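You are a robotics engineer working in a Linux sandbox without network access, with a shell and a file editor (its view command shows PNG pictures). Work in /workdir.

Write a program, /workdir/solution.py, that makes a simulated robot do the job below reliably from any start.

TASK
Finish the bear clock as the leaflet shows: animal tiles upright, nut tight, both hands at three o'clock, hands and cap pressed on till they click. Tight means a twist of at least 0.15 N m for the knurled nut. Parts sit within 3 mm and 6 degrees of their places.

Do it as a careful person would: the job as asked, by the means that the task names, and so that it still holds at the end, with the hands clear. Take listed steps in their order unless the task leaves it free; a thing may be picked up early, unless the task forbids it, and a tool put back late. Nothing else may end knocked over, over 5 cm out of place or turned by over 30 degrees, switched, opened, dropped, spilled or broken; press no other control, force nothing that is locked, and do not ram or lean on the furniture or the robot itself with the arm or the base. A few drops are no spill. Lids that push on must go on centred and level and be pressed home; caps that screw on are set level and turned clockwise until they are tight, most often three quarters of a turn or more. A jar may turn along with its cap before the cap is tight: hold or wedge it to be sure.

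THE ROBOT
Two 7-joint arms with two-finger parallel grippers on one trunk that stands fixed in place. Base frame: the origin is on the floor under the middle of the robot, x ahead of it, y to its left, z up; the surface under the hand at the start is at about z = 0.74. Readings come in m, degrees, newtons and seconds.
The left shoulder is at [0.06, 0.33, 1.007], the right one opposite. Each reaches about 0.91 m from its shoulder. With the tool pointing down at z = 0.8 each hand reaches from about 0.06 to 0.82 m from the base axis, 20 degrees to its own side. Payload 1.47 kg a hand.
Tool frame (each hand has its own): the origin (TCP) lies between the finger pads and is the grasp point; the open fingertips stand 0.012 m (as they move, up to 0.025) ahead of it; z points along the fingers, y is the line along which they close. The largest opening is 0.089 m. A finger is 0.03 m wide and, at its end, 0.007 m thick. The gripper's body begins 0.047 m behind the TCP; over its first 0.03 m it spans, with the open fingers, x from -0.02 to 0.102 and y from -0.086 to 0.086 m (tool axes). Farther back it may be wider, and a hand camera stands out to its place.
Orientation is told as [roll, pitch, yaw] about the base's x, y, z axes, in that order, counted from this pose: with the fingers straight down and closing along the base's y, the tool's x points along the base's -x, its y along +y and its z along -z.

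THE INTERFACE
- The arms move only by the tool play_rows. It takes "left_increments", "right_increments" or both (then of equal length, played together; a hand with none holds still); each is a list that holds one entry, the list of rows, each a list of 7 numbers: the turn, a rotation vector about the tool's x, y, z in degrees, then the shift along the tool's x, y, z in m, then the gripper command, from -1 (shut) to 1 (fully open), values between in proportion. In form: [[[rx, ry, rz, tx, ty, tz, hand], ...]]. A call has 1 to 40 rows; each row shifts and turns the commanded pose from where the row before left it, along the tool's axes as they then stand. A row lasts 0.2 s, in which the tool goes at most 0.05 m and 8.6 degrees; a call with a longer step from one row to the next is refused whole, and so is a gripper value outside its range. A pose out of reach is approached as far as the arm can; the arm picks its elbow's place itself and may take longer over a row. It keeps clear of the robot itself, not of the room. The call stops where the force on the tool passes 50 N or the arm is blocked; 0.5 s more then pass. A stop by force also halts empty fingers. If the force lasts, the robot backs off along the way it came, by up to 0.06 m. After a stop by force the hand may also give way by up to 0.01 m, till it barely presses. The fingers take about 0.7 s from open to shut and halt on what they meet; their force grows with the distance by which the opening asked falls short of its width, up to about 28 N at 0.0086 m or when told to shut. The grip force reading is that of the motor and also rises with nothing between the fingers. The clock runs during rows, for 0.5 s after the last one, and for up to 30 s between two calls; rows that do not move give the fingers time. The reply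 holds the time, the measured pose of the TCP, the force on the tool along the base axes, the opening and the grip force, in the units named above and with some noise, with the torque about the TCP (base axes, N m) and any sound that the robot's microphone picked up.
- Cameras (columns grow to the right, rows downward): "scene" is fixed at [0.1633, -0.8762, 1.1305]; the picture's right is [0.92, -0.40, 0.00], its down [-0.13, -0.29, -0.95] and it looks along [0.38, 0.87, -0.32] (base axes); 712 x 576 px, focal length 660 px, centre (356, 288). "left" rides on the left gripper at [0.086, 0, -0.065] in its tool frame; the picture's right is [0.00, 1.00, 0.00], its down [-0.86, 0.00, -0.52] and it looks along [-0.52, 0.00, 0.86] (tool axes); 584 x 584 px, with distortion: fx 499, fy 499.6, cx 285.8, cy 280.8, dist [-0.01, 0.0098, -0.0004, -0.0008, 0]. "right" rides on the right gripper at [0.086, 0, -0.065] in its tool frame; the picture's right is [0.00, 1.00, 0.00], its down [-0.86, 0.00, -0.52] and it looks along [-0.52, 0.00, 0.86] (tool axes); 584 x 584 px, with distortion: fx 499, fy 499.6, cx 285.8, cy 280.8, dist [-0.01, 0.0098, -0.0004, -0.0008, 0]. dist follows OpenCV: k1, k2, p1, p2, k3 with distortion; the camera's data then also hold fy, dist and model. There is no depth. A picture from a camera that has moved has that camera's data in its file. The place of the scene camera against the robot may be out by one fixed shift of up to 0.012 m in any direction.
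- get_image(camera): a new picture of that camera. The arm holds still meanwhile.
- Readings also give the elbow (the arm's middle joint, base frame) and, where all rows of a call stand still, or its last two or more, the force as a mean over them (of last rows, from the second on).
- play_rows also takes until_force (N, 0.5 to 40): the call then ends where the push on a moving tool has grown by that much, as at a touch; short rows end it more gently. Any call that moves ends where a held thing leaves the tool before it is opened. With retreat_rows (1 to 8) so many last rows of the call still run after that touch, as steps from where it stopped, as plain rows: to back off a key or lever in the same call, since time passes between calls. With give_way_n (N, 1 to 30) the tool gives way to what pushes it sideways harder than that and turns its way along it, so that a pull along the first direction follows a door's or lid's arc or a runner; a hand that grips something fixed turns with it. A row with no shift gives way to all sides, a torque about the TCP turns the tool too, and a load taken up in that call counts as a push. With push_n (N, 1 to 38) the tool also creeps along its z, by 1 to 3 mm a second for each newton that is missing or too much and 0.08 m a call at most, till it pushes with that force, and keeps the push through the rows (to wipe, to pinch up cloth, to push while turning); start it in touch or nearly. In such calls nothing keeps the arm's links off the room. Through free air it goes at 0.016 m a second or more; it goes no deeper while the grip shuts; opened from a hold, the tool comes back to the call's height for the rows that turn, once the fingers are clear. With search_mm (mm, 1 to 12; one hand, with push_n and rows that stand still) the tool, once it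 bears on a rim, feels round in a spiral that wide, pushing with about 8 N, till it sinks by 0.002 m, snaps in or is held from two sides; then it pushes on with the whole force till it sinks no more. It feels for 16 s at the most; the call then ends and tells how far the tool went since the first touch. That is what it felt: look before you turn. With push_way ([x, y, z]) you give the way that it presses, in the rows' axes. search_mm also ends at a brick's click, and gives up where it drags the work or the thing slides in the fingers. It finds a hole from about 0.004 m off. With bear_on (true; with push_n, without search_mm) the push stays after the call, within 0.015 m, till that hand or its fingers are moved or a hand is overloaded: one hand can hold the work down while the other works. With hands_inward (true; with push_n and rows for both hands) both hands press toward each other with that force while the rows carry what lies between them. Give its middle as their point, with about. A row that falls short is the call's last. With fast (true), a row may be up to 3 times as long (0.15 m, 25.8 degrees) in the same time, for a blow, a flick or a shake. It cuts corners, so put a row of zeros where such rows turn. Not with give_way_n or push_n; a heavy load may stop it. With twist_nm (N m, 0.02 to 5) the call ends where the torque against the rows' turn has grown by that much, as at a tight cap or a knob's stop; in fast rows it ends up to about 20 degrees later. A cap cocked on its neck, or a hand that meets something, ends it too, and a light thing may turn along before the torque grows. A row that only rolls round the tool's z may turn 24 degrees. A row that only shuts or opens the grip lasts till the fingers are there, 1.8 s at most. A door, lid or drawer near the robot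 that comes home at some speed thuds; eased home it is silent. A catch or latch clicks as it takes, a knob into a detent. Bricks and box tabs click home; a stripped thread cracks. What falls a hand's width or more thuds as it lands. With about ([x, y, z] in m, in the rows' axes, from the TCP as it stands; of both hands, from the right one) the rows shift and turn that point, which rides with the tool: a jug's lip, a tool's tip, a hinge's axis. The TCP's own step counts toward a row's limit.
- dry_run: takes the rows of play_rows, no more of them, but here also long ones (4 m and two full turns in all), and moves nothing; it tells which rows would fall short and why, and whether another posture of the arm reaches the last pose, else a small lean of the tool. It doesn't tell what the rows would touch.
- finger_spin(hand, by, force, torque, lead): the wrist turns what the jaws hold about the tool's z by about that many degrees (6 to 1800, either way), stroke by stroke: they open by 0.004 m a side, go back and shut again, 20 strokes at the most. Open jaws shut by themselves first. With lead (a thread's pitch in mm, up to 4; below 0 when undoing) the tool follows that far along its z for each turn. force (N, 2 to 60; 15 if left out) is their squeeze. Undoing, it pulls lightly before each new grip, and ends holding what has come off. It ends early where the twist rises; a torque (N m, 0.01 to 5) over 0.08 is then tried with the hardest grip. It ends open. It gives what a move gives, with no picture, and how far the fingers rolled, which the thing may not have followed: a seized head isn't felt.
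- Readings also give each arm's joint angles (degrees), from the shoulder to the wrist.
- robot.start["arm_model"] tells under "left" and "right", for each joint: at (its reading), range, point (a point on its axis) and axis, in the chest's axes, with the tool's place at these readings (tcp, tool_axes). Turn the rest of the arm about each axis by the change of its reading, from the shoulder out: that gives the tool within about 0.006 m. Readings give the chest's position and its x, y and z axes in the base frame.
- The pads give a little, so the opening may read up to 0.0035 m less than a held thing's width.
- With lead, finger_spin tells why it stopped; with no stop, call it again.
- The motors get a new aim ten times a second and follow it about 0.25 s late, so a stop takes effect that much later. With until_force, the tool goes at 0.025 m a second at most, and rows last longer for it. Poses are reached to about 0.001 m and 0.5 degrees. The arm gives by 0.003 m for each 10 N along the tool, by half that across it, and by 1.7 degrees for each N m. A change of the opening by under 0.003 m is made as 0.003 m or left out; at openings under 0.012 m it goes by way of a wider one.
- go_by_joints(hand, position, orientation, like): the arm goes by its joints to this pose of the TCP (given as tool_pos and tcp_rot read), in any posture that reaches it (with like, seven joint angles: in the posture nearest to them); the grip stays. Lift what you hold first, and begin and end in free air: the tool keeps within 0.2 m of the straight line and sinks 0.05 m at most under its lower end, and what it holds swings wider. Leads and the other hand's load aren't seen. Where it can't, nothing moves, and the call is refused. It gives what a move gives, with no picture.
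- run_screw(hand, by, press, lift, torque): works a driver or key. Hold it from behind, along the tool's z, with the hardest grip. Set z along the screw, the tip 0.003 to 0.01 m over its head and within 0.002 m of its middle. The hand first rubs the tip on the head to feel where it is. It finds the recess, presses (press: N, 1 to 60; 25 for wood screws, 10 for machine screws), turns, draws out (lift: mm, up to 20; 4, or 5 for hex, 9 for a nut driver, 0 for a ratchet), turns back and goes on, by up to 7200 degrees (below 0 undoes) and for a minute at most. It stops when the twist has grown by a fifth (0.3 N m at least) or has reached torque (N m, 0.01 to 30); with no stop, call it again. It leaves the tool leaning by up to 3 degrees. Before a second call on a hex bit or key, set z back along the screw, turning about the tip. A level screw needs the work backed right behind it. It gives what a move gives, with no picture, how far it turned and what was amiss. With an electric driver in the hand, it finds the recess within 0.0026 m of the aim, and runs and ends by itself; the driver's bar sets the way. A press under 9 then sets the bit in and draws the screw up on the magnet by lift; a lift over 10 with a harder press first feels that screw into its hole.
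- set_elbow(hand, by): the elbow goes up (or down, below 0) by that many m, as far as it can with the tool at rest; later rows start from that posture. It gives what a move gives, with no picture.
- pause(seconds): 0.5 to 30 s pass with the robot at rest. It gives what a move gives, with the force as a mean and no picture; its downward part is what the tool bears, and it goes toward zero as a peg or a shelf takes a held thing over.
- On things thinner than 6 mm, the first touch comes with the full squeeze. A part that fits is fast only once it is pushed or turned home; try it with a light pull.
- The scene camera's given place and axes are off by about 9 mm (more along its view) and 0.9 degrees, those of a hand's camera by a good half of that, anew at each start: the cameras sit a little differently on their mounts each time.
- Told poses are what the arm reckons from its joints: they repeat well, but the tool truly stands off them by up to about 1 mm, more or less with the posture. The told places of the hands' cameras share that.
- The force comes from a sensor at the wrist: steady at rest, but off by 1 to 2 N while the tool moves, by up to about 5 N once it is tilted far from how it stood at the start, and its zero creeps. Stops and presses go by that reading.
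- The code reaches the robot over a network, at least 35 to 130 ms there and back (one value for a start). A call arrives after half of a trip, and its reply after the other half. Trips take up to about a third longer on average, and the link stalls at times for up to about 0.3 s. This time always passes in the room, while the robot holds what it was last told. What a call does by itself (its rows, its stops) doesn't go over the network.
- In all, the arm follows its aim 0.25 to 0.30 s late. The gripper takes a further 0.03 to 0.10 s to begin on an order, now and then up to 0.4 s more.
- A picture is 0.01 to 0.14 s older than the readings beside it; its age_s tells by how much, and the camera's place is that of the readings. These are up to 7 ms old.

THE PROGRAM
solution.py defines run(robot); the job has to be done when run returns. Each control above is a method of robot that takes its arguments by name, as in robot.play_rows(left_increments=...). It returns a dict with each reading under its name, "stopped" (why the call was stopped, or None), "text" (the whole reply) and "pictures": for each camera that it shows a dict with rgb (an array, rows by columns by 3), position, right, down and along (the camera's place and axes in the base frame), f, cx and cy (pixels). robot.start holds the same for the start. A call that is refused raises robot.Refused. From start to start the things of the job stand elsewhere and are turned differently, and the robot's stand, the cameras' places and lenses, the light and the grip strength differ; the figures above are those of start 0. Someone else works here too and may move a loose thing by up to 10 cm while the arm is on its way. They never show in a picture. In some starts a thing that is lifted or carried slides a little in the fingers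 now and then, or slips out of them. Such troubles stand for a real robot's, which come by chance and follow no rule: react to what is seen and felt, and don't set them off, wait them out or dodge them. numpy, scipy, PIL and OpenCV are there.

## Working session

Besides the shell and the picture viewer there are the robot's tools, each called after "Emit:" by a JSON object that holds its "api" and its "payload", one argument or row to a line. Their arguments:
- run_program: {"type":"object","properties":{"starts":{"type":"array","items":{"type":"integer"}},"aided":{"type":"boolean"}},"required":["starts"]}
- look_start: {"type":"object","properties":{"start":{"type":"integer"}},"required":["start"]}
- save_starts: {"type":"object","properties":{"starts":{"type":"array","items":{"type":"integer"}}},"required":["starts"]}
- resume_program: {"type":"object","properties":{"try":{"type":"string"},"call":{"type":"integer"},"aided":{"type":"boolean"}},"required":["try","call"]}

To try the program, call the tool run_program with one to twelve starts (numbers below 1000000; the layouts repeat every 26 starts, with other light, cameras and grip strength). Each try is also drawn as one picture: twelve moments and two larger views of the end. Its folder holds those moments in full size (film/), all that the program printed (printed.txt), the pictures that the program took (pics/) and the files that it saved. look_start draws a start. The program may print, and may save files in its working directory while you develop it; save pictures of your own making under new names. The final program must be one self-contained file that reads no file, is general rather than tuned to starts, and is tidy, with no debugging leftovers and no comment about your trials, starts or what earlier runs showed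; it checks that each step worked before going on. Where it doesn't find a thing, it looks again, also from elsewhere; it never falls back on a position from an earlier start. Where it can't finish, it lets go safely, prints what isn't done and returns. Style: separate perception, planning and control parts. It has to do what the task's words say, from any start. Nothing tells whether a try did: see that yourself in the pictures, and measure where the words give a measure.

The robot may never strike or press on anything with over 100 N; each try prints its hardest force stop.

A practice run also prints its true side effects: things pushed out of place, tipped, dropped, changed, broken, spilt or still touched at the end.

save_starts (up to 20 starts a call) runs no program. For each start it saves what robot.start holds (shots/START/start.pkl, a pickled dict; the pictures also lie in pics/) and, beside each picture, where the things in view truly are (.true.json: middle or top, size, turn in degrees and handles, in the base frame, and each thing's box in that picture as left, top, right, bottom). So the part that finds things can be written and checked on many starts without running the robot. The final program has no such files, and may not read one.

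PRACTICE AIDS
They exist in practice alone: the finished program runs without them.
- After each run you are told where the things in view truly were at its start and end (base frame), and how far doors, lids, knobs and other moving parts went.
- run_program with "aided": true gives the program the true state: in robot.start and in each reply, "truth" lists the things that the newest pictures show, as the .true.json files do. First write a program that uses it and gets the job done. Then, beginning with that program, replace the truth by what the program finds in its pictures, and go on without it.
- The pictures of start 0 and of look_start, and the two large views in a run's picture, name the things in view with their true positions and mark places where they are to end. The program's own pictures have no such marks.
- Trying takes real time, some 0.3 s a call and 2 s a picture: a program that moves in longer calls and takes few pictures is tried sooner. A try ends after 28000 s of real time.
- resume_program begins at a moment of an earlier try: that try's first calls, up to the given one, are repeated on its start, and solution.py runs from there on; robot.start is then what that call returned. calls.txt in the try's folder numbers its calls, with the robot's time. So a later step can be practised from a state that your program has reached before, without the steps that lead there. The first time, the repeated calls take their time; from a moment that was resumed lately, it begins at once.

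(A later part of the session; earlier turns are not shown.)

```bash
cd /workdir; cat dev/src/40_control.py dev/src/50_task.py; cat dev/hook.py dev/build.py dev/common.py dev/v.py
```

```text
# ======================================================================================
# Control: one arm
# ======================================================================================

FINGERS_DOWN = np.diag([-1.0, 1.0, -1.0])        # the tool's axes when roll, pitch and yaw read zero
MOST_ROWS = 40


class Link:
    """The robot and its latest readings."""

    def __init__(self, robot):
        self.robot = robot
        self.readings = robot.start

    def call(self, control, **arguments):
        try:
            self.readings = getattr(self.robot, control)(**arguments)
        except self.robot.Refused as refusal:
            raise Trouble(f"{control} was refused: {refusal}") from refusal
        return self.readings

    def picture(self, camera):
        return self.robot.get_image(camera=camera)["pictures"][camera]


def between(a, b, share):
    way = Rotation.from_matrix(a[:3, :3].T @ b[:3, :3]).as_rotvec()
    return frame(a[:3, 3] + share * (b[:3, 3] - a[:3, 3]), a[:3, :3] @ Rotation.from_rotvec(share * way).as_matrix())


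def paced(start, goal, stride=0.04, degrees=8.0):
    """One pose per row on the way to a goal, in even steps no longer than the stride and the angle."""
    count = 1 + int(max(np.linalg.norm(goal[:3, 3] - start[:3, 3]) / stride, angle_between(start, goal) / degrees))
    return [between(start, goal, (row + 1) / count) for row in range(count)]


class Arm:
    """One arm with its gripper and camera. `aim` is the pose that its rows have commanded so far."""

    def __init__(self, link, name):
        self.link, self.name = link, name
        start = link.robot.start
        side = 1 if name == "left" else -1
        self.chain = Kinematics(start["arm_model"][name], frame(start["chest position"], np.transpose(start["chest axes"])))
        self.rest, self.keep_out = rest_pose(side), rest_space(-side)
        self.mount = np.eye(4)
        self.aim = self.pose
        self.jaw = self.opening

    def reading(self, name):
        return np.array(self.link.readings[f"{self.name}_{name}"], float)

    @property
    def pose(self):
        return frame(self.reading("tool_pos"), turn("xyz", self.reading("tcp_rot")) @ FINGERS_DOWN)

    @property
    def opening(self):
        return float(self.reading("width"))

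    def look(self):
        return View(self.link.picture(self.name), self.mount, self.pose, self.opening)

    def play(self, poses, **options):
        """Run through the poses, one per row. Tells why the rows ended early, or None."""
        grip = float(np.clip(2 * self.jaw / FULL_OPENING - 1, -1, 1))
        for first in range(0, len(poses), MOST_ROWS):
            path = [self.aim, *poses[first:first + MOST_ROWS]]
            steps = [inverse(a) @ b for a, b in zip(path, path[1:])]
            rows = [[*np.round(Rotation.from_matrix(step[:3, :3]).as_rotvec(degrees=True), 5).tolist(),
                     *np.round(step[:3, 3], 7).tolist(), grip] for step in steps]
            stopped = self.link.call("play_rows", **{f"{self.name}_increments": [rows]}, **options)["stopped"]
            self.aim = path[-1]
            if stopped or "push_n" in options:
                self.aim = self.pose
                return stopped
        return None

    def glide(self, goal):
        """Move a short, straight way through free air, and come to rest."""
        stopped = self.play([*paced(self.aim, goal), goal])
        if stopped:
            raise Trouble(f"the {self.name} arm stopped on its way: {stopped}")
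        astray = np.linalg.norm(self.pose[:3, 3] - goal[:3, 3]) > 0.002 or angle_between(self.pose, goal) > 1.2
        self.aim = between(goal, self.pose, 1.0 if astray else 0.2)

    def rise(self, height):
        self.glide(shifted(self.aim, z=height))

    def lower(self, goal, force, stride=0.002):
        """Go to the goal until something pushes back. Tells how far above the goal the tool has stayed."""
        if self.play(paced(self.aim, goal, stride, 2.0), until_force=force):
            self.aim = shifted(goal, z=self.pose[2, 3] - goal[2, 3])
        return self.pose[2, 3] - goal[2, 3]

    def press(self, force, rows, **options):
        """Push straight down with a force. Tells whether something clicked."""
        down = inverse(self.aim)[:3, 2] * -1
        self.play([self.aim] * rows, push_n=force, push_way=down.tolist(), **options)
        return any(sound in str(self.link.readings.get("heard")) for sound in ("snap", "click"))

    def set_jaw(self, opening):
        if abs(opening - self.jaw) > MM:
            self.jaw = opening
            self.play([self.aim])

    def swing(self, posture):
        """Go by the joints to a posture."""
        pose = self.chain.forward(np.array([posture]))[0][0]
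        angles = Rotation.from_matrix(pose[:3, :3] @ FINGERS_DOWN).as_euler("xyz", degrees=True)
        stopped = self.link.call("go_by_joints", hand=self.name, position=pose[:3, 3].tolist(),
                                 orientation=angles.tolist(), like=np.asarray(posture).tolist())["stopped"]
        self.aim = self.pose if stopped else pose
        if stopped:
            raise Trouble(f"the {self.name} arm stopped on its way: {stopped}")

    def raise_elbow(self):
        """Go to the place of rest with the elbow upright and the wrist rolled as it is."""
        posture = self.chain.inverse(np.array([self.rest]))[0][0]
        self.swing([*posture[:6], np.clip(self.reading("joint angles")[6], -150, 150)])


# ======================================================================================
# Control: the job
# ======================================================================================

TIGHT_TWIST = 0.25                               # N m; the task asks for 0.15
THREAD_PITCH = 1.25                              # mm


class Job:
    def __init__(self, robot):
        self.link = Link(robot)
        self.arms = [Arm(self.link, name) for name in ("left", "right")]
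        self.scene = Scene(flat_pose(0.64, 0, TABLE_Z + CLOCK_HEIGHT, 0))
        self.at_work = None

    # ---- Getting about ----------------------------------------------------------------

    def travel(self, arm, goal, load=()):
        if self.at_work not in (None, arm):
            self.travel(self.at_work, self.at_work.rest)
        self.at_work = arm
        obstacles = [*self.scene.obstacles(), arm.keep_out]
        route = plan_route(arm.chain, arm.aim, goal, max(arm.opening, arm.jaw), obstacles, load)
        if route is None:
            raise Trouble(f"there is no clear way for the {arm.name} arm")
        for posture in route:
            arm.swing(posture)

    def view_of(self, arm, target, distance, heading=0, tilt=28):
        """A picture of the target, or None where the arm can find no place to look from."""
        pose = plan_viewpoint(arm.chain, [*self.scene.obstacles(), arm.keep_out], target, distance, heading, tilt)
        if pose is None:
            return None
        arm.set_jaw(FULL_OPENING)
        self.travel(arm, pose)
        return arm.look()

    # ---- Finding things ---------------------------------------------------------------

    def calibrate_camera(self, arm):
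        """Find the clock and how this arm's camera sits, from views all round."""
        shots = []
        for distance, heading, tilt in ((0.42, 0, 28), (0.30, 115, 5), (0.28, 0, 10), (0.30, -115, 5),
                                        (0.36, -50, 20), (0.36, 50, 20), (0.45, 0, 10)):
            view = self.view_of(arm, self.scene.clock[:3, 3], distance, heading, tilt)
            rough = spot_clock(view) if view else None
            clock = None if rough is None else fit_clock(view, rough, [], rough=True)
            if clock is None:
                continue
            shots.append((view.told, inverse(view.pose) @ clock))
            self.scene.clock = flat_pose(*clock[:2, 3], TABLE_Z + CLOCK_HEIGHT, yaw_of(clock))
            if len(shots) >= 4:
                mount, clock, error = calibrate(shots)
                if error < 0.0012:
                    arm.mount, self.scene.clock = mount, clock
                    return
                del shots[0]
        raise Trouble(f"the {arm.name} camera did not find the clock")

    def note_parts(self, view):
        """Bring the list of loose parts up to date from a picture."""
        scene = self.scene
        x, y = scene.clock[:2, 3]
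        solid = [*scene.furniture()[1:], *scene.clock_body()]

        def bare(points):
            return (distance_to(solid, points) > 0.003) & ~hidden_by(scene.furniture()[-1:], view.eye, points) & \
                (distance_to(solid, toward_eye(view, points, scene.clock[2, 3])) > 0.002)

        found = find_parts(view, (x - ROOM_BEHIND, x + ROOM_AHEAD), (y - ROOM_RIGHT, y + ROOM_LEFT), bare)
        for old in scene.loose:
            around = apply(old.pose, at_height(circle(old.kind.radius + 0.004, 12), 0.005))
            in_plain_sight = view.sees(around).all() and bare(around).all() and view.pixels_per_metre(around[0]) > 1800
            if not in_plain_sight and all(gap_between(old.pose, new.pose) > 0.015 for new in found):
                found.append(old)
        scene.loose = found

    def survey(self, arm):
        """Views over the arm's side of the table."""
        side = np.sign(arm.rest[1, 3])
        targets = [(-0.17, 0.16 * side), (0.14, 0.32 * side), (-0.10, 0.38 * side)]
        views = [self.view_of(arm, self.scene.clock[:3, 3] + (*target, -CLOCK_HEIGHT), 0.36) for target in targets]
        return [view for view in views if view]

    def prepare(self):
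        views = []
        for arm in self.arms:
            arm.raise_elbow()
        for arm in self.arms[::-1]:
            self.calibrate_camera(arm)
            views += self.survey(arm)
        self.scene.leaflet = find_leaflet(views, self.scene.clock)
        for view in views:
            self.note_parts(view)

    # ---- Handling a part --------------------------------------------------------------

    def pick(self, plan):
        """Take a part from the table. Returns its pose in the tool's frame."""
        arm, kind = plan.arm, plan.part.kind
        arm.set_jaw(jaw_opening(kind, plan.grasp))
        self.travel(arm, shifted(plan.part.pose @ plan.grasp, z=HOVER))
        self.note_parts(arm.look())
        part = next((p for p in self.scene.loose if p.kind is kind and gap_between(p.pose, plan.part.pose) < 0.005), None)
        if part is None or part is plan.part:
            self.scene.loose = [other for other in self.scene.loose if other is not plan.part]
            raise Trouble(f"the {kind.name} is no longer where it was")
        pose = nearest_twin(kind, part.pose, plan.part.pose)
        if angle_between(pose, plan.part.pose) > 10:
            raise Trouble(f"the {kind.name} has been turned")
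        pose = flat_pose(*pose[:2, 3], TABLE_Z, yaw_of(pose))
        grasp = pose @ plan.grasp
        arm.glide(shifted(grasp, z=0.018))
        if arm.lower(grasp, 5, stride=0.005) > 0.002:
            raise Trouble(f"the fingers met something over the {kind.name}")
        arm.set_jaw(0)
        if not -0.0035 < arm.opening - kind.width < jaw_opening(kind, plan.grasp) - JAW_PLAY - kind.width + 0.002:
            raise Trouble(f"the fingers closed to {arm.opening:.4f} m on the {kind.name}")
        self.scene.loose = [other for other in self.scene.loose if other is not part]
        return centred_between_pads(kind, inverse(arm.pose) @ pose)

    def carry(self, arm, kind, held, goal):
        load = apply(held, [(x, y, 0) for box in part_boxes(kind, np.eye(4), 0)
                            for x in (box.low[0], box.high[0]) for y in (box.low[1], box.high[1])])
        arm.rise(0.03)
        self.travel(arm, goal @ inverse(held), load)

    def let_go(self, arm, kind):
        arm.set_jaw(arm.opening + JAW_PLAY)
        arm.rise(max(HOVER, self.scene.clock[2, 3] + SPINDLE_HEIGHT + 0.035 - arm.aim[2, 3]) if kind.shape != "tile" else HOVER)

    def put_down(self, arm, kind, held, target):
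        self.carry(arm, kind, held, shifted(target, z=0.025))
        held = fit_held(arm.look(), kind, held).pose
        arm.glide(shifted(target, z=0.008) @ inverse(held))
        arm.lower(shifted(target, z=-0.002) @ inverse(held), 3)
        self.let_go(arm, kind)
        self.scene.loose.append(Sighting(kind, target, 0.0))
        self.note_parts(arm.look())

    def sight_seat(self, arm, step, held):
        """From one picture, the clock's pose and the part's pose in the fingers."""
        view = arm.look()
        part = fit_held(view, step.kind, held)
        if part.quality < 0.3:
            raise Trouble(f"the {step.kind.name} is not seen in the fingers")
        blockers = [*self.scene.on_clock(), *part_boxes(step.kind, view.tool @ part.pose)]
        clock = fit_clock(view, self.scene.clock, blockers)
        if clock is None:
            raise Trouble("the clock is not where it was")
        return flat_pose(*clock[:2, 3], self.scene.clock[2, 3], yaw_of(clock)), part.pose

    def seat(self, arm, step, held, target):
        kind = step.kind
        place = inverse(self.scene.clock) @ target
        entry = (0 if kind.shape == "tile" else SPINDLE_HEIGHT) - place[2, 3]
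        self.carry(arm, kind, held, shifted(target, z=entry + (0.014 if kind.shape == "tile" else 0.007)))
        clock, held = self.sight_seat(arm, step, held)
        goal = clock @ place @ inverse(held)
        arm.glide(shifted(goal, z=entry + 0.003))
        slack = {"tile": 0.002, "rosette": 0.002, "nut": 0.010, "hand": 0.004, "cap": 0.004}[kind.shape]
        short = arm.lower(shifted(goal, z=-0.001), 4) - 0.001
        for _ in range(3):
            if short < slack:
                break
            arm.press(8, 3, search_mm=3)
            short = arm.lower(shifted(arm.aim, z=goal[2, 3] - 0.001 - arm.aim[2, 3]), 4) - 0.001
        else:
            raise Trouble(f"the {kind.name} stays {short / MM:.1f} mm above its place")
        if kind is NUT:
            self.tighten(arm)
        elif kind.shape in ("hand", "cap"):
            if not any(arm.press(force, 6) for force in (15, 25, 32)):
                print("no click")
        self.let_go(arm, kind)
        self.scene.done.append(step)
        arm.look()

    def tighten(self, arm):
        for _ in range(5):
            reply = self.link.call("finger_spin", hand=arm.name, by=1800, force=15, torque=TIGHT_TWIST, lead=THREAD_PITCH)
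            arm.aim, arm.jaw = arm.pose, arm.opening
            if "torque" in str(reply["stopped"]):
                return
        raise Trouble("the nut does not get tight")

    def carry_out(self, step):
        for _ in range(6):
            try:
                if not any(part.kind is step.kind for part in self.scene.loose):
                    for arm in self.arms:
                        for view in self.survey(arm):
                            self.note_parts(view)
                plan, seats = plan_step(self.arms, self.scene, step)
                if plan is None:
                    raise Trouble(f"the {step.kind.name} is not within reach")
                held = self.pick(plan)
                if seats:
                    return self.seat(plan.arm, step, held, plan.target)
                self.put_down(plan.arm, step.kind, held, plan.target)
            except Trouble as trouble:
                print(trouble)
                if self.at_work.jaw == 0:
                    raise
        raise Trouble(f"the {step.kind.name} could not be put in its place")

    def run(self):
        self.prepare()
        for step in LEAFLET_STEPS:
            self.carry_out(step)
        self.view_of(self.at_work, self.scene.clock[:3, 3], 0.28)
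        self.travel(self.at_work, self.at_work.rest)


def run(robot):
    try:
        Job(robot).run()
    except Trouble as trouble:
        print("Not done:", trouble)


# ---- dev hook ----
import pickle as _pk, time as _tm, traceback as _tb, builtins as _bi
_LOG = open("log.txt", "w", buffering=1)
_EV = []
_T = [0.0]
np.set_printoptions(precision=2, suppress=True, linewidth=250)
def _log(*a): _bi.print(f"{_T[0]:6.1f}", *a, file=_LOG)
def print(*a): _bi.print(f"{_T[0]:.0f}", *a); _log("PRINT", *a)
def _d(a, b):
    e = inverse(a) @ b
    return np.r_[e[:3, 3] * 1e3, Rotation.from_matrix(e[:3, :3]).as_rotvec(degrees=True)]
_call = Link.call
_N = [0]
def _c(self, control, **k):
    r = _call(self, control, **k); _T[0] = r["t"]; _N[0] += 1
    h = k.get("hand") or ("left" if "left_increments" in k else "right")
    n = len(k[h + "_increments"][0]) if control == "play_rows" else ""
    o = {a: b for a, b in k.items() if "increments" not in a and a not in ("hand", "position", "orientation", "like", "push_way")}
    x = {a: b for a, b in r.items() if not a.startswith(("left", "right", "chest", "stopped")) and a not in ("t", "text", "truth", "pictures")}
    _log(f"#{_N[0]}", h[0], control[:6], n, o or "", np.array(r[h + "_tool_pos"]) * 1e3, "F", r[h + "_force"], "Mz", r[h + "_moment"][2], "w", r[h + "_width"], "J", np.round(r[h + "_joint angles"]).astype(int), x or "", (r["stopped"] or "")[:150].replace("the force on the tool changed by as much as was asked; the commanded pose now lies on the row's line, as far al", "TOUCH")[:110])
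    return r
Link.call = _c
_pic = Link.picture
def _p(self, camera):
    _N[0] += 1
    return _pic(self, camera)
Link.picture = _p
_look = Arm.look
def _l(self):
    pic = self.link.picture(self.name)
    v = View(pic, self.mount, self.pose, self.opening); v.n = len(_EV)
    pic = dict(pic); pic["rgb"] = cv2.imencode(".png", np.asarray(pic["rgb"]))[1]
    _EV.append(dict(pic=pic, arm=self.name, mount=self.mount, tool=self.pose, opening=self.opening, call=_N[0], fits=[],
                    clock=_JOB[0].scene.clock, leaflet=_JOB[0].scene.leaflet, done=[(s.kind.name, s.seat) for s in _JOB[0].scene.done]))
    _log(f"#{_N[0]} picture {v.n}", self.name, "pose-aim", _d(self.aim, self.pose))
    return v
Arm.look = _l
def _wrap(name, show):
    f = globals()[name]
    def g(*a, **k):
        t = _tm.process_time(); r = f(*a, **k); show(r, _tm.process_time() - t, *a, **k); return r
    globals()[name] = g
def _rec(v, *x): _EV[v.n]["fits"].append(x)
def _sp(r, t, v, *a, **k):
    _log("   parts", f"{t:.1f}s", [f"{s.kind.name[:5]} {s.pose[0,3]*1e3:.1f} {s.pose[1,3]*1e3:.1f} {yaw_of(s.pose):.0f} q{s.quality:.2f}" for s in r])
    for s in r: _rec(v, "part", s.kind.name, s.pose, s.quality)
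_wrap("find_parts", _sp)
def _sh(r, t, v, kind, held, *a, **k):
    _log("   held", kind.name, _d(held, r.pose), f"q{r.quality:.2f} {t:.1f}s"); _rec(v, "held", kind.name, v.tool @ r.pose, r.quality, held)
_wrap("fit_held", _sh)
def _sc(r, t, v, guess, *a, **k):
    _log("   clock", None if r is None else _d(guess, r)); _rec(v, "clock", None, r, 0, guess)
_wrap("fit_clock", _sc)
_wrap("calibrate", lambda r, t, *a: _log("   calib", _d(np.eye(4), r[0]), r[1][:3, 3] * 1e3, round(yaw_of(r[1]), 2), "err", round(r[2] * 1e3, 2)))
_wrap("find_leaflet", lambda r, t, *a: _log("   leaflet", None if r is None else (r[:2, 3] * 1e3, round(yaw_of(r))), f"{t:.1f}s"))
def _ss(r, t, arms, scene, step):
    p = r[0]
    _log("PLAN", step.kind.name, r[1], p and (p.arm.name, p.part.pose[:2, 3] * 1e3, "tilt", round(np.degrees(np.arcsin(p.grasp[2, 0]))), "cost", round(p.cost, 2)), f"{t:.1f}s")
_wrap("plan_step", _ss)
_JOB = []
_init = Job.__init__
def _i(self, robot): _JOB.append(self); _init(self, robot)
Job.__init__ = _i
_run = run
def run(robot):
    try:
        _run(robot)
    except Exception:
        _log(_tb.format_exc()); _bi.print(_tb.format_exc()[-600:])
    _pk.dump(dict(ev=_EV, mounts={a.name: a.mount for a in _JOB[0].arms}), open("ev.pkl", "wb"))
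    _bi.print("sim time", _T[0], "calls", _N[0])
import sys; sys.path.insert(0,'/workdir/dev')
from common import source
s=source()
if 'final' not in sys.argv[1:]:
    for f in sys.argv[1:]: s+='\n'+open(f).read()
    s+=open('/workdir/dev/hook.py').read()
open('/workdir/solution.py','w').write(s); compile(s,'s','exec'); print(len(s.splitlines()),'lines')
import sys,glob,json,pickle,time,os
sys.path.insert(0,'/workdir/dev')
import numpy as np,cv2
from mont import tile
np.set_printoptions(precision=2,suppress=True,linewidth=200)
def source(upto='99'):
    return ''.join(open(f).read() for f in sorted(glob.glob('/workdir/dev/src/*.py')) if os.path.basename(f)[:2]<=upto)
def load(upto='99'):
    import types
    m=types.ModuleType('sol'); sys.modules['sol']=m; open('/tmp/sol_dev.py','w').write(source(upto)); exec(compile(source(upto),'/tmp/sol_dev.py','exec'),m.__dict__); return m
def tool_of(S,read,h):
    return S.frame(read[h+'_tool_pos'],S.Rotation.from_euler('xyz',read[h+'_tcp_rot'],degrees=True).as_matrix()@np.diag([-1.,1,-1]))
def draw(S,im,view,kind,pose,col=(0,255,0),sc=1):
    c=S.joined(*S.part_contours(kind,S.apply(S.inverse(pose),view.eye)))
    for u in view.project(S.apply(pose,c.points)):
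        cv2.circle(im,tuple(np.round(((u+.5)*sc-.5)*16).astype(int)),8,col,-1,cv2.LINE_AA,4)
def kinds(S): return {k.name:k for k in S.TILES+S.FITTINGS}
def events(run):
    if not os.path.isdir(run): run=sorted(glob.glob(f'/workdir/runs/{int(run):03d}_*'))[0]
    return pickle.load(open(run+'/ev.pkl','rb'))
def view_of(S,D,i):
    e=D['ev'][i]; p=dict(e['pic']); p['rgb']=cv2.imdecode(p['rgb'],1)
    return S.View(p,D['mounts'][e['arm']],e['tool'],e['opening'])
def bgr(v,sc=1,gamma=1):
    im=(255*(v.rgb[...,::-1]/255)**gamma).astype(np.uint8).copy()
    return im if sc==1 else cv2.resize(im,None,fx=sc,fy=sc,interpolation=cv2.INTER_CUBIC)
def dots(im,px,col,sc=1):
    for u in px: cv2.circle(im,tuple(np.round(((u+.5)*sc-.5)*16).astype(int)),8,col,-1,cv2.LINE_AA,4)
def delta(S,a,b):
    e=S.inverse(a)@b
    return np.r_[e[:3,3]*1e3,S.Rotation.from_matrix(e[:3,:3]).as_rotvec(degrees=True)]
def crop(im,c,r):
    x,y=np.round(c).astype(int); return cv2.copyMakeBorder(im,r,r,r,r,0)[max(y,0):max(y,0)+2*r,max(x,0):max(x,0)+2*r]
# v.py run scale cols i1 i2 ...   (overlay of recorded fits)
from common import *
S=load('30'); K=kinds(S)
D=events(sys.argv[1]); sc=float(sys.argv[2]); ims=[]
for a in sys.argv[4:]:
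    raw=a.endswith('r'); i=int(a.rstrip('r'))
    v=view_of(S,D,i); im=bgr(v,sc,.7)
    for f in ([] if raw else D['ev'][i]['fits']):
        if f[0]=='clock' and f[2] is not None: dots(im,v.project(S.apply(f[2],S.CLOCK_CONTOUR.points)),(255,0,0),sc)
        elif f[1]: draw(S,im,v,K[f[1]],f[2],sc=sc)
    cv2.putText(im,str(i),(5,20),0,.7,(0,255,255),2); ims.append(im)
cv2.imwrite('out/a.png',tile(ims,int(sys.argv[3])))
```

View /workdir/start0/pics/000_scene.png

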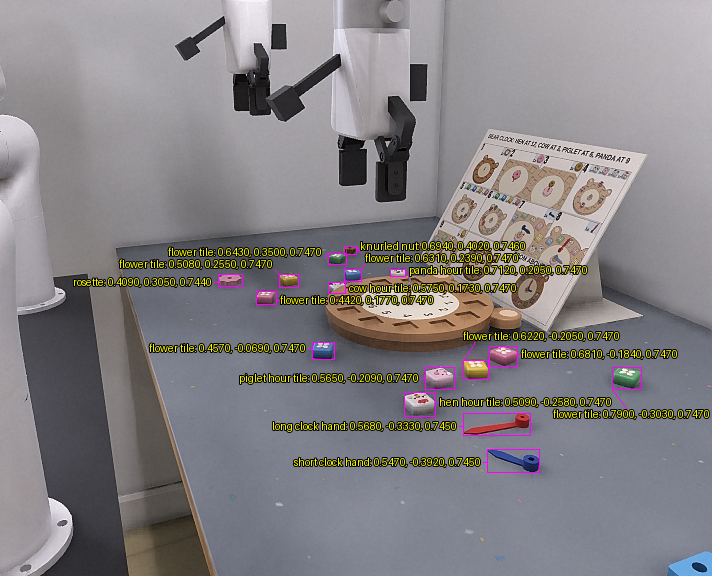

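```bash
cd /workdir; ls out runs/010_start0 runs/010_start0/film; cat runs/010_start0/log.txt | cut -c1-230 | sed -n 38,140p
```

```text
out:
a.png
b.png
cal0.pkl
m1.png
m2.png
mounts0.pkl
poses11.pkl
scenes.pkl

runs/010_start0:
calls.txt
ev.pkl
film
film.png
log.txt
pics
printed.txt
solution.py

runs/010_start0/film:
00_0s.png
01_15s.png
02_32s.png
03_49s.png
04_66s.png
05_91s.png
06_112s.png
07_131s.png
08_266s.png
09_307s.png
10_354s.png
11_393s.png
  66.0 #27 l play_r 17  [593.3 -19.3 966.6] F [-0.2, -0.2, -0.2] Mz 0.0 w 0.0889 J [-129  -41  147   64   25   84 -123]  
  66.0 #28 picture 10 left pose-aim [-0.31 -0.04  0.32 -0.15  0.07  0.07]
  66.0    clock [ 0.9   0.15 -6.18 -0.61  0.02 -1.  ]
  66.0    calib [ 1.11  1.01 -5.3  -0.31  0.38  0.3 ] [633.21   8.71 770.01] -0.09 err 0.38
  70.8 #29 l play_r 18  [ 438.9  178.7 1001.4] F [-0.3, 0.4, -0.3] Mz 0.01 w 0.0889 J [-127   37  150  150  -31   37   23]  
  70.8 #30 picture 11 left pose-aim [-0.43 -0.17  0.02  0.04  0.14  0.06]
  70.8    parts 0.8s ['pink  442.4 177.2 62 q0.99', 'yello 508.3 255.9 3 q0.96', 'cow t 575.5 173.6 88 q0.90', 'blue  631.8 239.9 79 q0.95', 'roset 409.0 306.0 22 q0.91']
  74.1 #31 l play_r 8  [ 507.7  385.6 1002. ] F [-0.1, 0.5, 0.2] Mz 0.0 w 0.0889 J [-143   30  138  142  -35   36   26]  
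  74.1 #32 picture 12 left pose-aim [ 0.13 -0.04 -0.16 -0.03  0.07 -0.08]
  74.1    parts 0.9s ['yello 507.5 255.9 3 q0.80', 'blue  630.9 239.7 79 q0.79', 'green 643.3 350.8 41 q0.98', 'roset 408.6 306.6 22 q0.87', 'knurl 694.1 402.4 17 q0.84']
  77.5 #33 l play_r 8  [ 747.2  328.5 1001.6] F [-0.6, 0.4, -0.2] Mz -0.02 w 0.0889 J [-142  -30  133   91   33   42  -20]  
  77.5 #34 picture 13 left pose-aim [-0.19  0.18 -0.02 -0.07  0.07 -0.  ]
  77.5    parts 0.8s ['blue  630.3 239.8 80 q0.90', 'green 642.9 350.9 41 q0.88', 'panda 712.7 205.0 -28 q0.69', 'knurl 694.0 402.5 17 q0.81', 'cap 852.9 371.5 -0 q0.77']
  77.5    leaflet (array([800.51,  76.44]), -1) 10.6s
  77.5 PLAN rosette True ('left', array([408.62, 306.55]), 'tilt', 10, 'cost', np.float64(1.27)) 0.1s
  90.5 #35 l play_r 1  [ 747.1  328.5 1001.6] F [-0.5, 0.5, -0.2] Mz -0.01 w 0.0508 J [-142  -30  133   91   33   42  -20]  
  94.0 #36 l play_r 14  [408.7 308.6 814.3] F [-0.3, 0.4, -0.2] Mz -0.01 w 0.0508 J [-71 -33  84 150  35  42  73]  
  94.0 #37 picture 14 left pose-aim [ 0.11  0.05 -0.34 -0.08  0.14  0.01]
  94.0    parts 0.7s ['roset 409.2 305.7 24 q0.79']
  96.2 #38 l play_r 3  [408.5 307.6 787.7] F [-0.5, 0.7, -0.1] Mz 0.0 w 0.0508 J [-79 -31  94 150  37  36  74]  
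  97.7 #39 l play_r 4 {'until_force': 5} [410.  307.4 768.7] F [-0.3, 0.3, -0.4] Mz -0.02 w 0.0508 J [-86 -30 102 150  39  33  73]  
  99.0 #40 l play_r 1  [409.6 308.1 768.7] F [-0.2, 0.3, -0.4] Mz -0.01 w 0.0396 J [-86 -30 101 150  39  33  73]  
 100.2 #41 l play_r 3  [409.5 307.8 798.5] F [-0.3, 0.6, -0.4] Mz -0.02 w 0.0396 J [-76 -31  90 150  35  39  74]  
 104.3 #42 l play_r 16  [634.6  11.6 853.3] F [-0.4, 0.5, -0.3] Mz -0.01 w 0.0396 J [-117  -58  126   68   36   73   82]  
 104.3 #43 picture 15 left pose-aim [ 0.49  0.09  0.37  0.09 -0.07 -0.14]
 104.3    held rosette [ 0.48 -0.07  0.49 -0.46  0.18 -0.27] q0.67 0.0s
 104.3    clock [ 0.26 -0.41 -0.08  0.01  0.02  0.  ]
 105.8 #44 l play_r 3  [634.3  10.3 848.9] F [-0.6, 0.3, -0.5] Mz -0.02 w 0.0396 J [-117  -59  126   68   36   73   82]  
 111.7 #45 l play_r 26 {'until_force': 4} [634.4   9.2 798.5] F [-1.4, 0.6, 2.8] Mz -0.03 w 0.0396 J [-117  -63  127   70   38   68   82]  
 112.9 #46 l play_r 1  [633.8   9.7 796.1] F [-0.2, 0.1, -0.3] Mz -0.02 w 0.0508 J [-117  -63  127   71   38   67   82]  
 114.4 #47 l play_r 4  [633.7   9.9 851.5] F [-0.5, 0.1, -0.5] Mz -0.01 w 0.0508 J [-117  -59  126   68   35   73   82]  
 114.4 #48 picture 16 left pose-aim [-0.53  0.02  0.97 -0.   -0.07 -0.02]
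 114.4 PLAN knurled nut True ('left', array([694.05, 402.46]), 'tilt', 0, 'cost', np.float64(1.21)) 0.0s
 115.8 #49 l play_r 1  [633.7   9.8 851.4] F [-0.5, 0.3, -0.3] Mz -0.02 w 0.0349 J [-117  -59  126   68   35   73   82]  
 121.0 #50 l play_r 22  [693.9 402.5 813.2] F [-0.6, 0.3, -0.3] Mz 0.01 w 0.0349 J [-159  -50  140   81   33   62 -113]  
 121.0 #51 picture 17 left pose-aim [-0.03  0.1  -0.2   0.   -0.14 -0.02]
 121.0    parts 0.7s ['green 642.2 351.3 41 q0.74', 'knurl 693.8 402.5 14 q0.53']
 123.2 #52 l play_r 3  [694.2 401.9 785.5] F [-0.6, 0.3, -0.2] Mz 0.0 w 0.0349 J [-158  -53  139   81   38   60 -117]  
 124.6 #53 l play_r 4 {'until_force': 5} [693.6 402.1 767.6] F [-0.3, 0.0, -0.1] Mz 0.01 w 0.0349 J [-158  -55  140   81   39   58 -118]  
 125.7 #54 l play_r 1  [693.7 402.4 767.7] F [-0.4, 0.3, -0.4] Mz 0.0 w 0.0245 J [-158  -55  140   81   39   58 -118]  
 127.0 #55 l play_r 3  [693.9 401.8 797.5] F [-0.3, 0.0, -0.3] Mz 0.0 w 0.0245 J [-157  -52  138   81   37   61 -117]  
 131.2 #56 l play_r 17  [632.6   8.3 852. ] F [-0.2, 0.5, -0.8] Mz 0.0 w 0.0245 J [-129  -49  146   72   28   67 -120]  
 131.2 #57 picture 18 left pose-aim [ 0.47  0.07  0.49 -0.    0.14  0.07]
 131.2    held knurled nut [-0.49  0.52  0.69  0.31 -0.26  2.01] q0.65 0.0s
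 131.2    clock [-0.09  0.29  0.   -0.04  0.04  0.01]
 132.9 #58 l play_r 3  [633.1   8.1 847.9] F [-0.5, 0.4, -0.9] Mz 0.0 w 0.0245 J [-129  -49  146   72   28   68 -122]  
 137.5 #59 l play_r 22 {'until_force': 4} [633.    8.3 811.4] F [-0.4, 0.0, 0.0] Mz 0.01 w 0.0245 J [-130  -52  148   73   28   63 -122]  stopped in row 20 (left hand): TOUCHong as t
 197.5 #60 l finger  {'by': 1800, 'force': 15, 'torque': 0.25, 'lead': 1.25} [632.7   8.1 809.3] F [-0.4, 0.0, -0.3] Mz 0.0 w 0.0364 J [-119  -61  127   71   47   71 -170] {'fingers rolled': 940.0, 'strokes': 6} 
 266.4 #61 l finger  {'by': 1800, 'force': 15, 'torque': 0.25, 'lead': 1.25} [632.9   8.3 807. ] F [-0.6, 0.5, -0.4] Mz 0.0 w 0.0353 J [-117  -62  124   72   50   71 -162] {'fingers rolled': 1070.0, 'strokes': 7} 
 291.1 #62 l finger  {'by': 1800, 'force': 15, 'torque': 0.25, 'lead': 1.25} [632.7   8.7 807. ] F [-0.6, -0.1, -0.2] Mz 0.01 w 0.0353 J [-115  -66  117   72   57   74 -104] {'fingers rolled': 153.0, 'strokes': 3} the twist at the
 292.2 #63 l play_r 1  [632.7   8.7 807. ] F [-0.6, 0.0, -0.5] Mz 0.01 w 0.0464 J [-115  -66  117   72   57   74 -104]  
 293.7 #64 l play_r 4  [632.6   8.3 853.5] F [-0.6, 0.3, -0.2] Mz 0.0 w 0.0464 J [-115  -63  114   70   55   79 -102]  
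 293.7 #65 picture 19 left pose-aim [ 0.28 -0.02 -0.35  0.    0.    0.  ]
 293.7 PLAN panda tile True ('left', array([712.67, 204.97]), 'tilt', 0, 'cost', np.float64(0.43)) 0.1s
 295.1 #66 l play_r 1  [632.5   8.2 853.4] F [-0.4, 0.1, -0.4] Mz 0.0 w 0.0403 J [-115  -63  114   70   55   79 -102]  
 298.2 #67 l play_r 12  [712.3 205.1 815.7] F [-0.5, 0.1, -0.3] Mz 0.01 w 0.0403 J [-136  -66  118   69   56   76 -132]  
 298.2 #68 picture 20 left pose-aim [ 0.05  0.27 -0.06  0.   -0.07  0.04]
 298.2    parts 0.7s ['panda 713.4 206.3 -29 q0.64']
 300.4 #69 l play_r 3  [713.2 206.4 788. ] F [-0.4, 0.0, -0.4] Mz 0.01 w 0.0403 J [-136  -68  119   69   57   73 -132]  
 301.9 #70 l play_r 4 {'until_force': 5} [713.4 205.9 770.5] F [-0.5, 0.1, -0.1] Mz 0.0 w 0.0403 J [-136  -69  120   69   58   72 -133]  
 303.2 #71 l play_r 1  [713.4 205.8 770.7] F [-0.5, 0.1, -0.5] Mz 0.01 w 0.0292 J [-136  -69  120   69   58   72 -133]  
 304.5 #72 l play_r 3  [713.  206.2 800.5] F [0.0, 0.5, -0.5] Mz 0.0 w 0.0292 J [-136  -67  119   69   57   74 -133]  
 307.2 #73 l play_r 10  [633.1 113.6 815.1] F [-0.3, -0.1, -0.4] Mz 0.0 w 0.0292 J [-114  -62  112   87   59   72 -100]  
 307.2 #74 picture 21 left pose-aim [-0.26  0.19 -0.28  0.    0.07  0.08]
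 307.2    held panda tile [ 0.99 -0.81  0.76  0.81  0.13 -0.49] q0.70 0.0s
 307.2    clock [-0.85  0.21 -0.02 -0.02  0.05  0.02]
 308.7 #75 l play_r 3  [631.2 114.5 803.1] F [-0.7, -0.1, -0.5] Mz 0.01 w 0.0292 J [-114  -62  113   88   60   71 -101]  
 310.7 #76 l play_r 5 {'until_force': 4} [631.9 114.8 795.6] F [0.0, 0.6, 0.3] Mz 0.03 w 0.0292 J [-114  -63  113   88   61   70 -101]  stopped in row 5 (left hand): TOUCHong as th
 311.8 #77 l play_r 1  [631.6 114.4 795.3] F [-0.7, 0.3, -0.3] Mz 0.0 w 0.04 J [-114  -63  113   88   61   70 -101]  
 313.3 #78 l play_r 4  [631.  114.4 840.7] F [-0.4, 0.0, -0.1] Mz 0.0 w 0.04 J [-113  -59  110   87   58   74 -100]  
 313.3 #79 picture 22 left pose-aim [ 0.18  0.3  -0.07  0.12 -0.08  0.08]
 313.3 PLAN cow tile True ('right', array([575.49, 173.62]), 'tilt', 10, 'cost', np.float64(1.04)) 0.1s
 314.8 #80 r play_r 1  [ 320.  -340.  1030.3] F [-0.2, 0.0, 0.4] Mz 0.0 w 0.0403 J [-21 -45  13 143  10  82 -13]  
 318.5 #81 l play_r 14  [ 319.9  338.6 1030.3] F [-0.4, -0.2, -0.2] Mz 0.0 w 0.04 J [-76 -71  40 139  39 103 -50]  
 323.0 #82 r play_r 19  [575.1 175.2 818.2] F [-0.4, 0.0, 0.3] Mz -0.02 w 0.04 J [ 26  60  30  58 -22  60 -36]  
 323.0 #83 picture 23 right pose-aim [-0.14 -0.32 -0.29  0.04  0.07  0.13]
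 323.0    parts 0.8s ['cow t 574.7 173.0 88 q0.82', 'blue  631.0 239.9 80 q0.66']
 325.3 #84 r play_r 3  [574.7 174.6 791.4] F [-0.5, 0.1, 0.4] Mz -0.01 w 0.04 J [ 26  62  30  59 -22  57 -37]  
 326.8 #85 r play_r 4 {'until_force': 5} [574.7 174.3 772.8] F [-0.3, 0.0, 0.5] Mz 0.0 w 0.04 J [ 27  63  29  60 -22  55 -37]  
 327.9 #86 r play_r 1  [574.8 174.2 772.9] F [-0.4, 0.0, 0.6] Mz 0.0 w 0.0292 J [ 27  63  29  60 -22  55 -37]  
 329.2 #87 r play_r 3  [574.5 174.8 803.4] F [-0.6, -0.2, 0.2] Mz -0.02 w 0.0292 J [ 26  61  30  59 -22  58 -37]  
 333.9 #88 r play_r 20  [634.3 -95.8 817.1] F [-0.5, 0.3, 0.2] Mz 0.0 w 0.0288 J [ 13  33  12 100 -17  39  35]  
 333.9 #89 picture 24 right pose-aim [ 0.03 -0.38 -0.13 -0.18 -0.07 -0.14]
 333.9    held cow tile [ 0.35  0.49  0.03 -0.06  1.95  0.78] q0.47 0.0s
 333.9    clock [-0.77  0.3  -0.04 -0.    0.02  0.19]
 335.4 #90 r play_r 3  [632.2 -96.7 805.9] F [-0.4, 0.3, 0.2] Mz -0.01 w 0.0288 J [ 13  33  11 103 -18  34  37]  
 336.9 #91 r play_r 5 {'until_force': 4} [632.1 -96.6 802.5] F [-0.7, 0.3, 0.6] Mz -0.01 w 0.0288 J [ 14  34  11 103 -18  34  37]  stopped in row 4 (right hand): TOUCHong as t
 354.2 #92 r play_r 3 {'push_n': 8, 'search_mm': 3} [ 628.6 -100.2  802.5] F [3.0, -1.2, -0.2] Mz -0.04 w 0.0288 J [ 15  33   9 103 -19  35  37] {'the right tool went since the first touch': [-0.0037, -0.0036, 0.0002]} 
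 355.5 #93 r play_r 3 {'until_force': 4} [ 628.9 -100.5  802.4] F [0.1, 0.3, 0.7] Mz -0.02 w 0.0288 J [ 14  33  10 103 -18  35  36]  stopped in row 3 (right hand): TOUCHong as t
 372.8 #94 r play_r 3 {'push_n': 8, 'search_mm': 3} [ 624.3 -104.7  802.1] F [2.0, -1.3, 8.2] Mz -0.04 w 0.0288 J [ 15  32   9 104 -18  35  37] {'the right tool went since the first touch': [-0.005, -0.0043, -0.0001]} 
 374.1 #95 r play_r 3 {'until_force': 4} [ 624.4 -104.5  802.1] F [0.2, 0.1, 1.4] Mz -0.03 w 0.0288 J [ 15  32   9 104 -18  35  36]  stopped in row 3 (right hand): TOUCHong as t
 391.4 #96 r play_r 3 {'push_n': 8, 'search_mm': 3} [ 620.8 -107.9  802.1] F [-0.8, 2.6, 5.3] Mz 0.02 w 0.0288 J [ 16  32   8 106 -17  34  39] {'the right tool went since the first touch': [-0.0038, -0.0036, 0.0]} 
 392.7 #97 r play_r 3 {'until_force': 4} [ 620.2 -108.2  802.1] F [-1.0, 3.0, 0.6] Mz -0.01 w 0.0288 J [ 16  31   8 106 -16  34  38]  stopped in row 3 (right hand): TOUCHong as t
 392.7 PRINT the cow tile stays 4.2 mm above its place
 392.7 PRINT Not done: the cow tile stays 4.2 mm above its place
```

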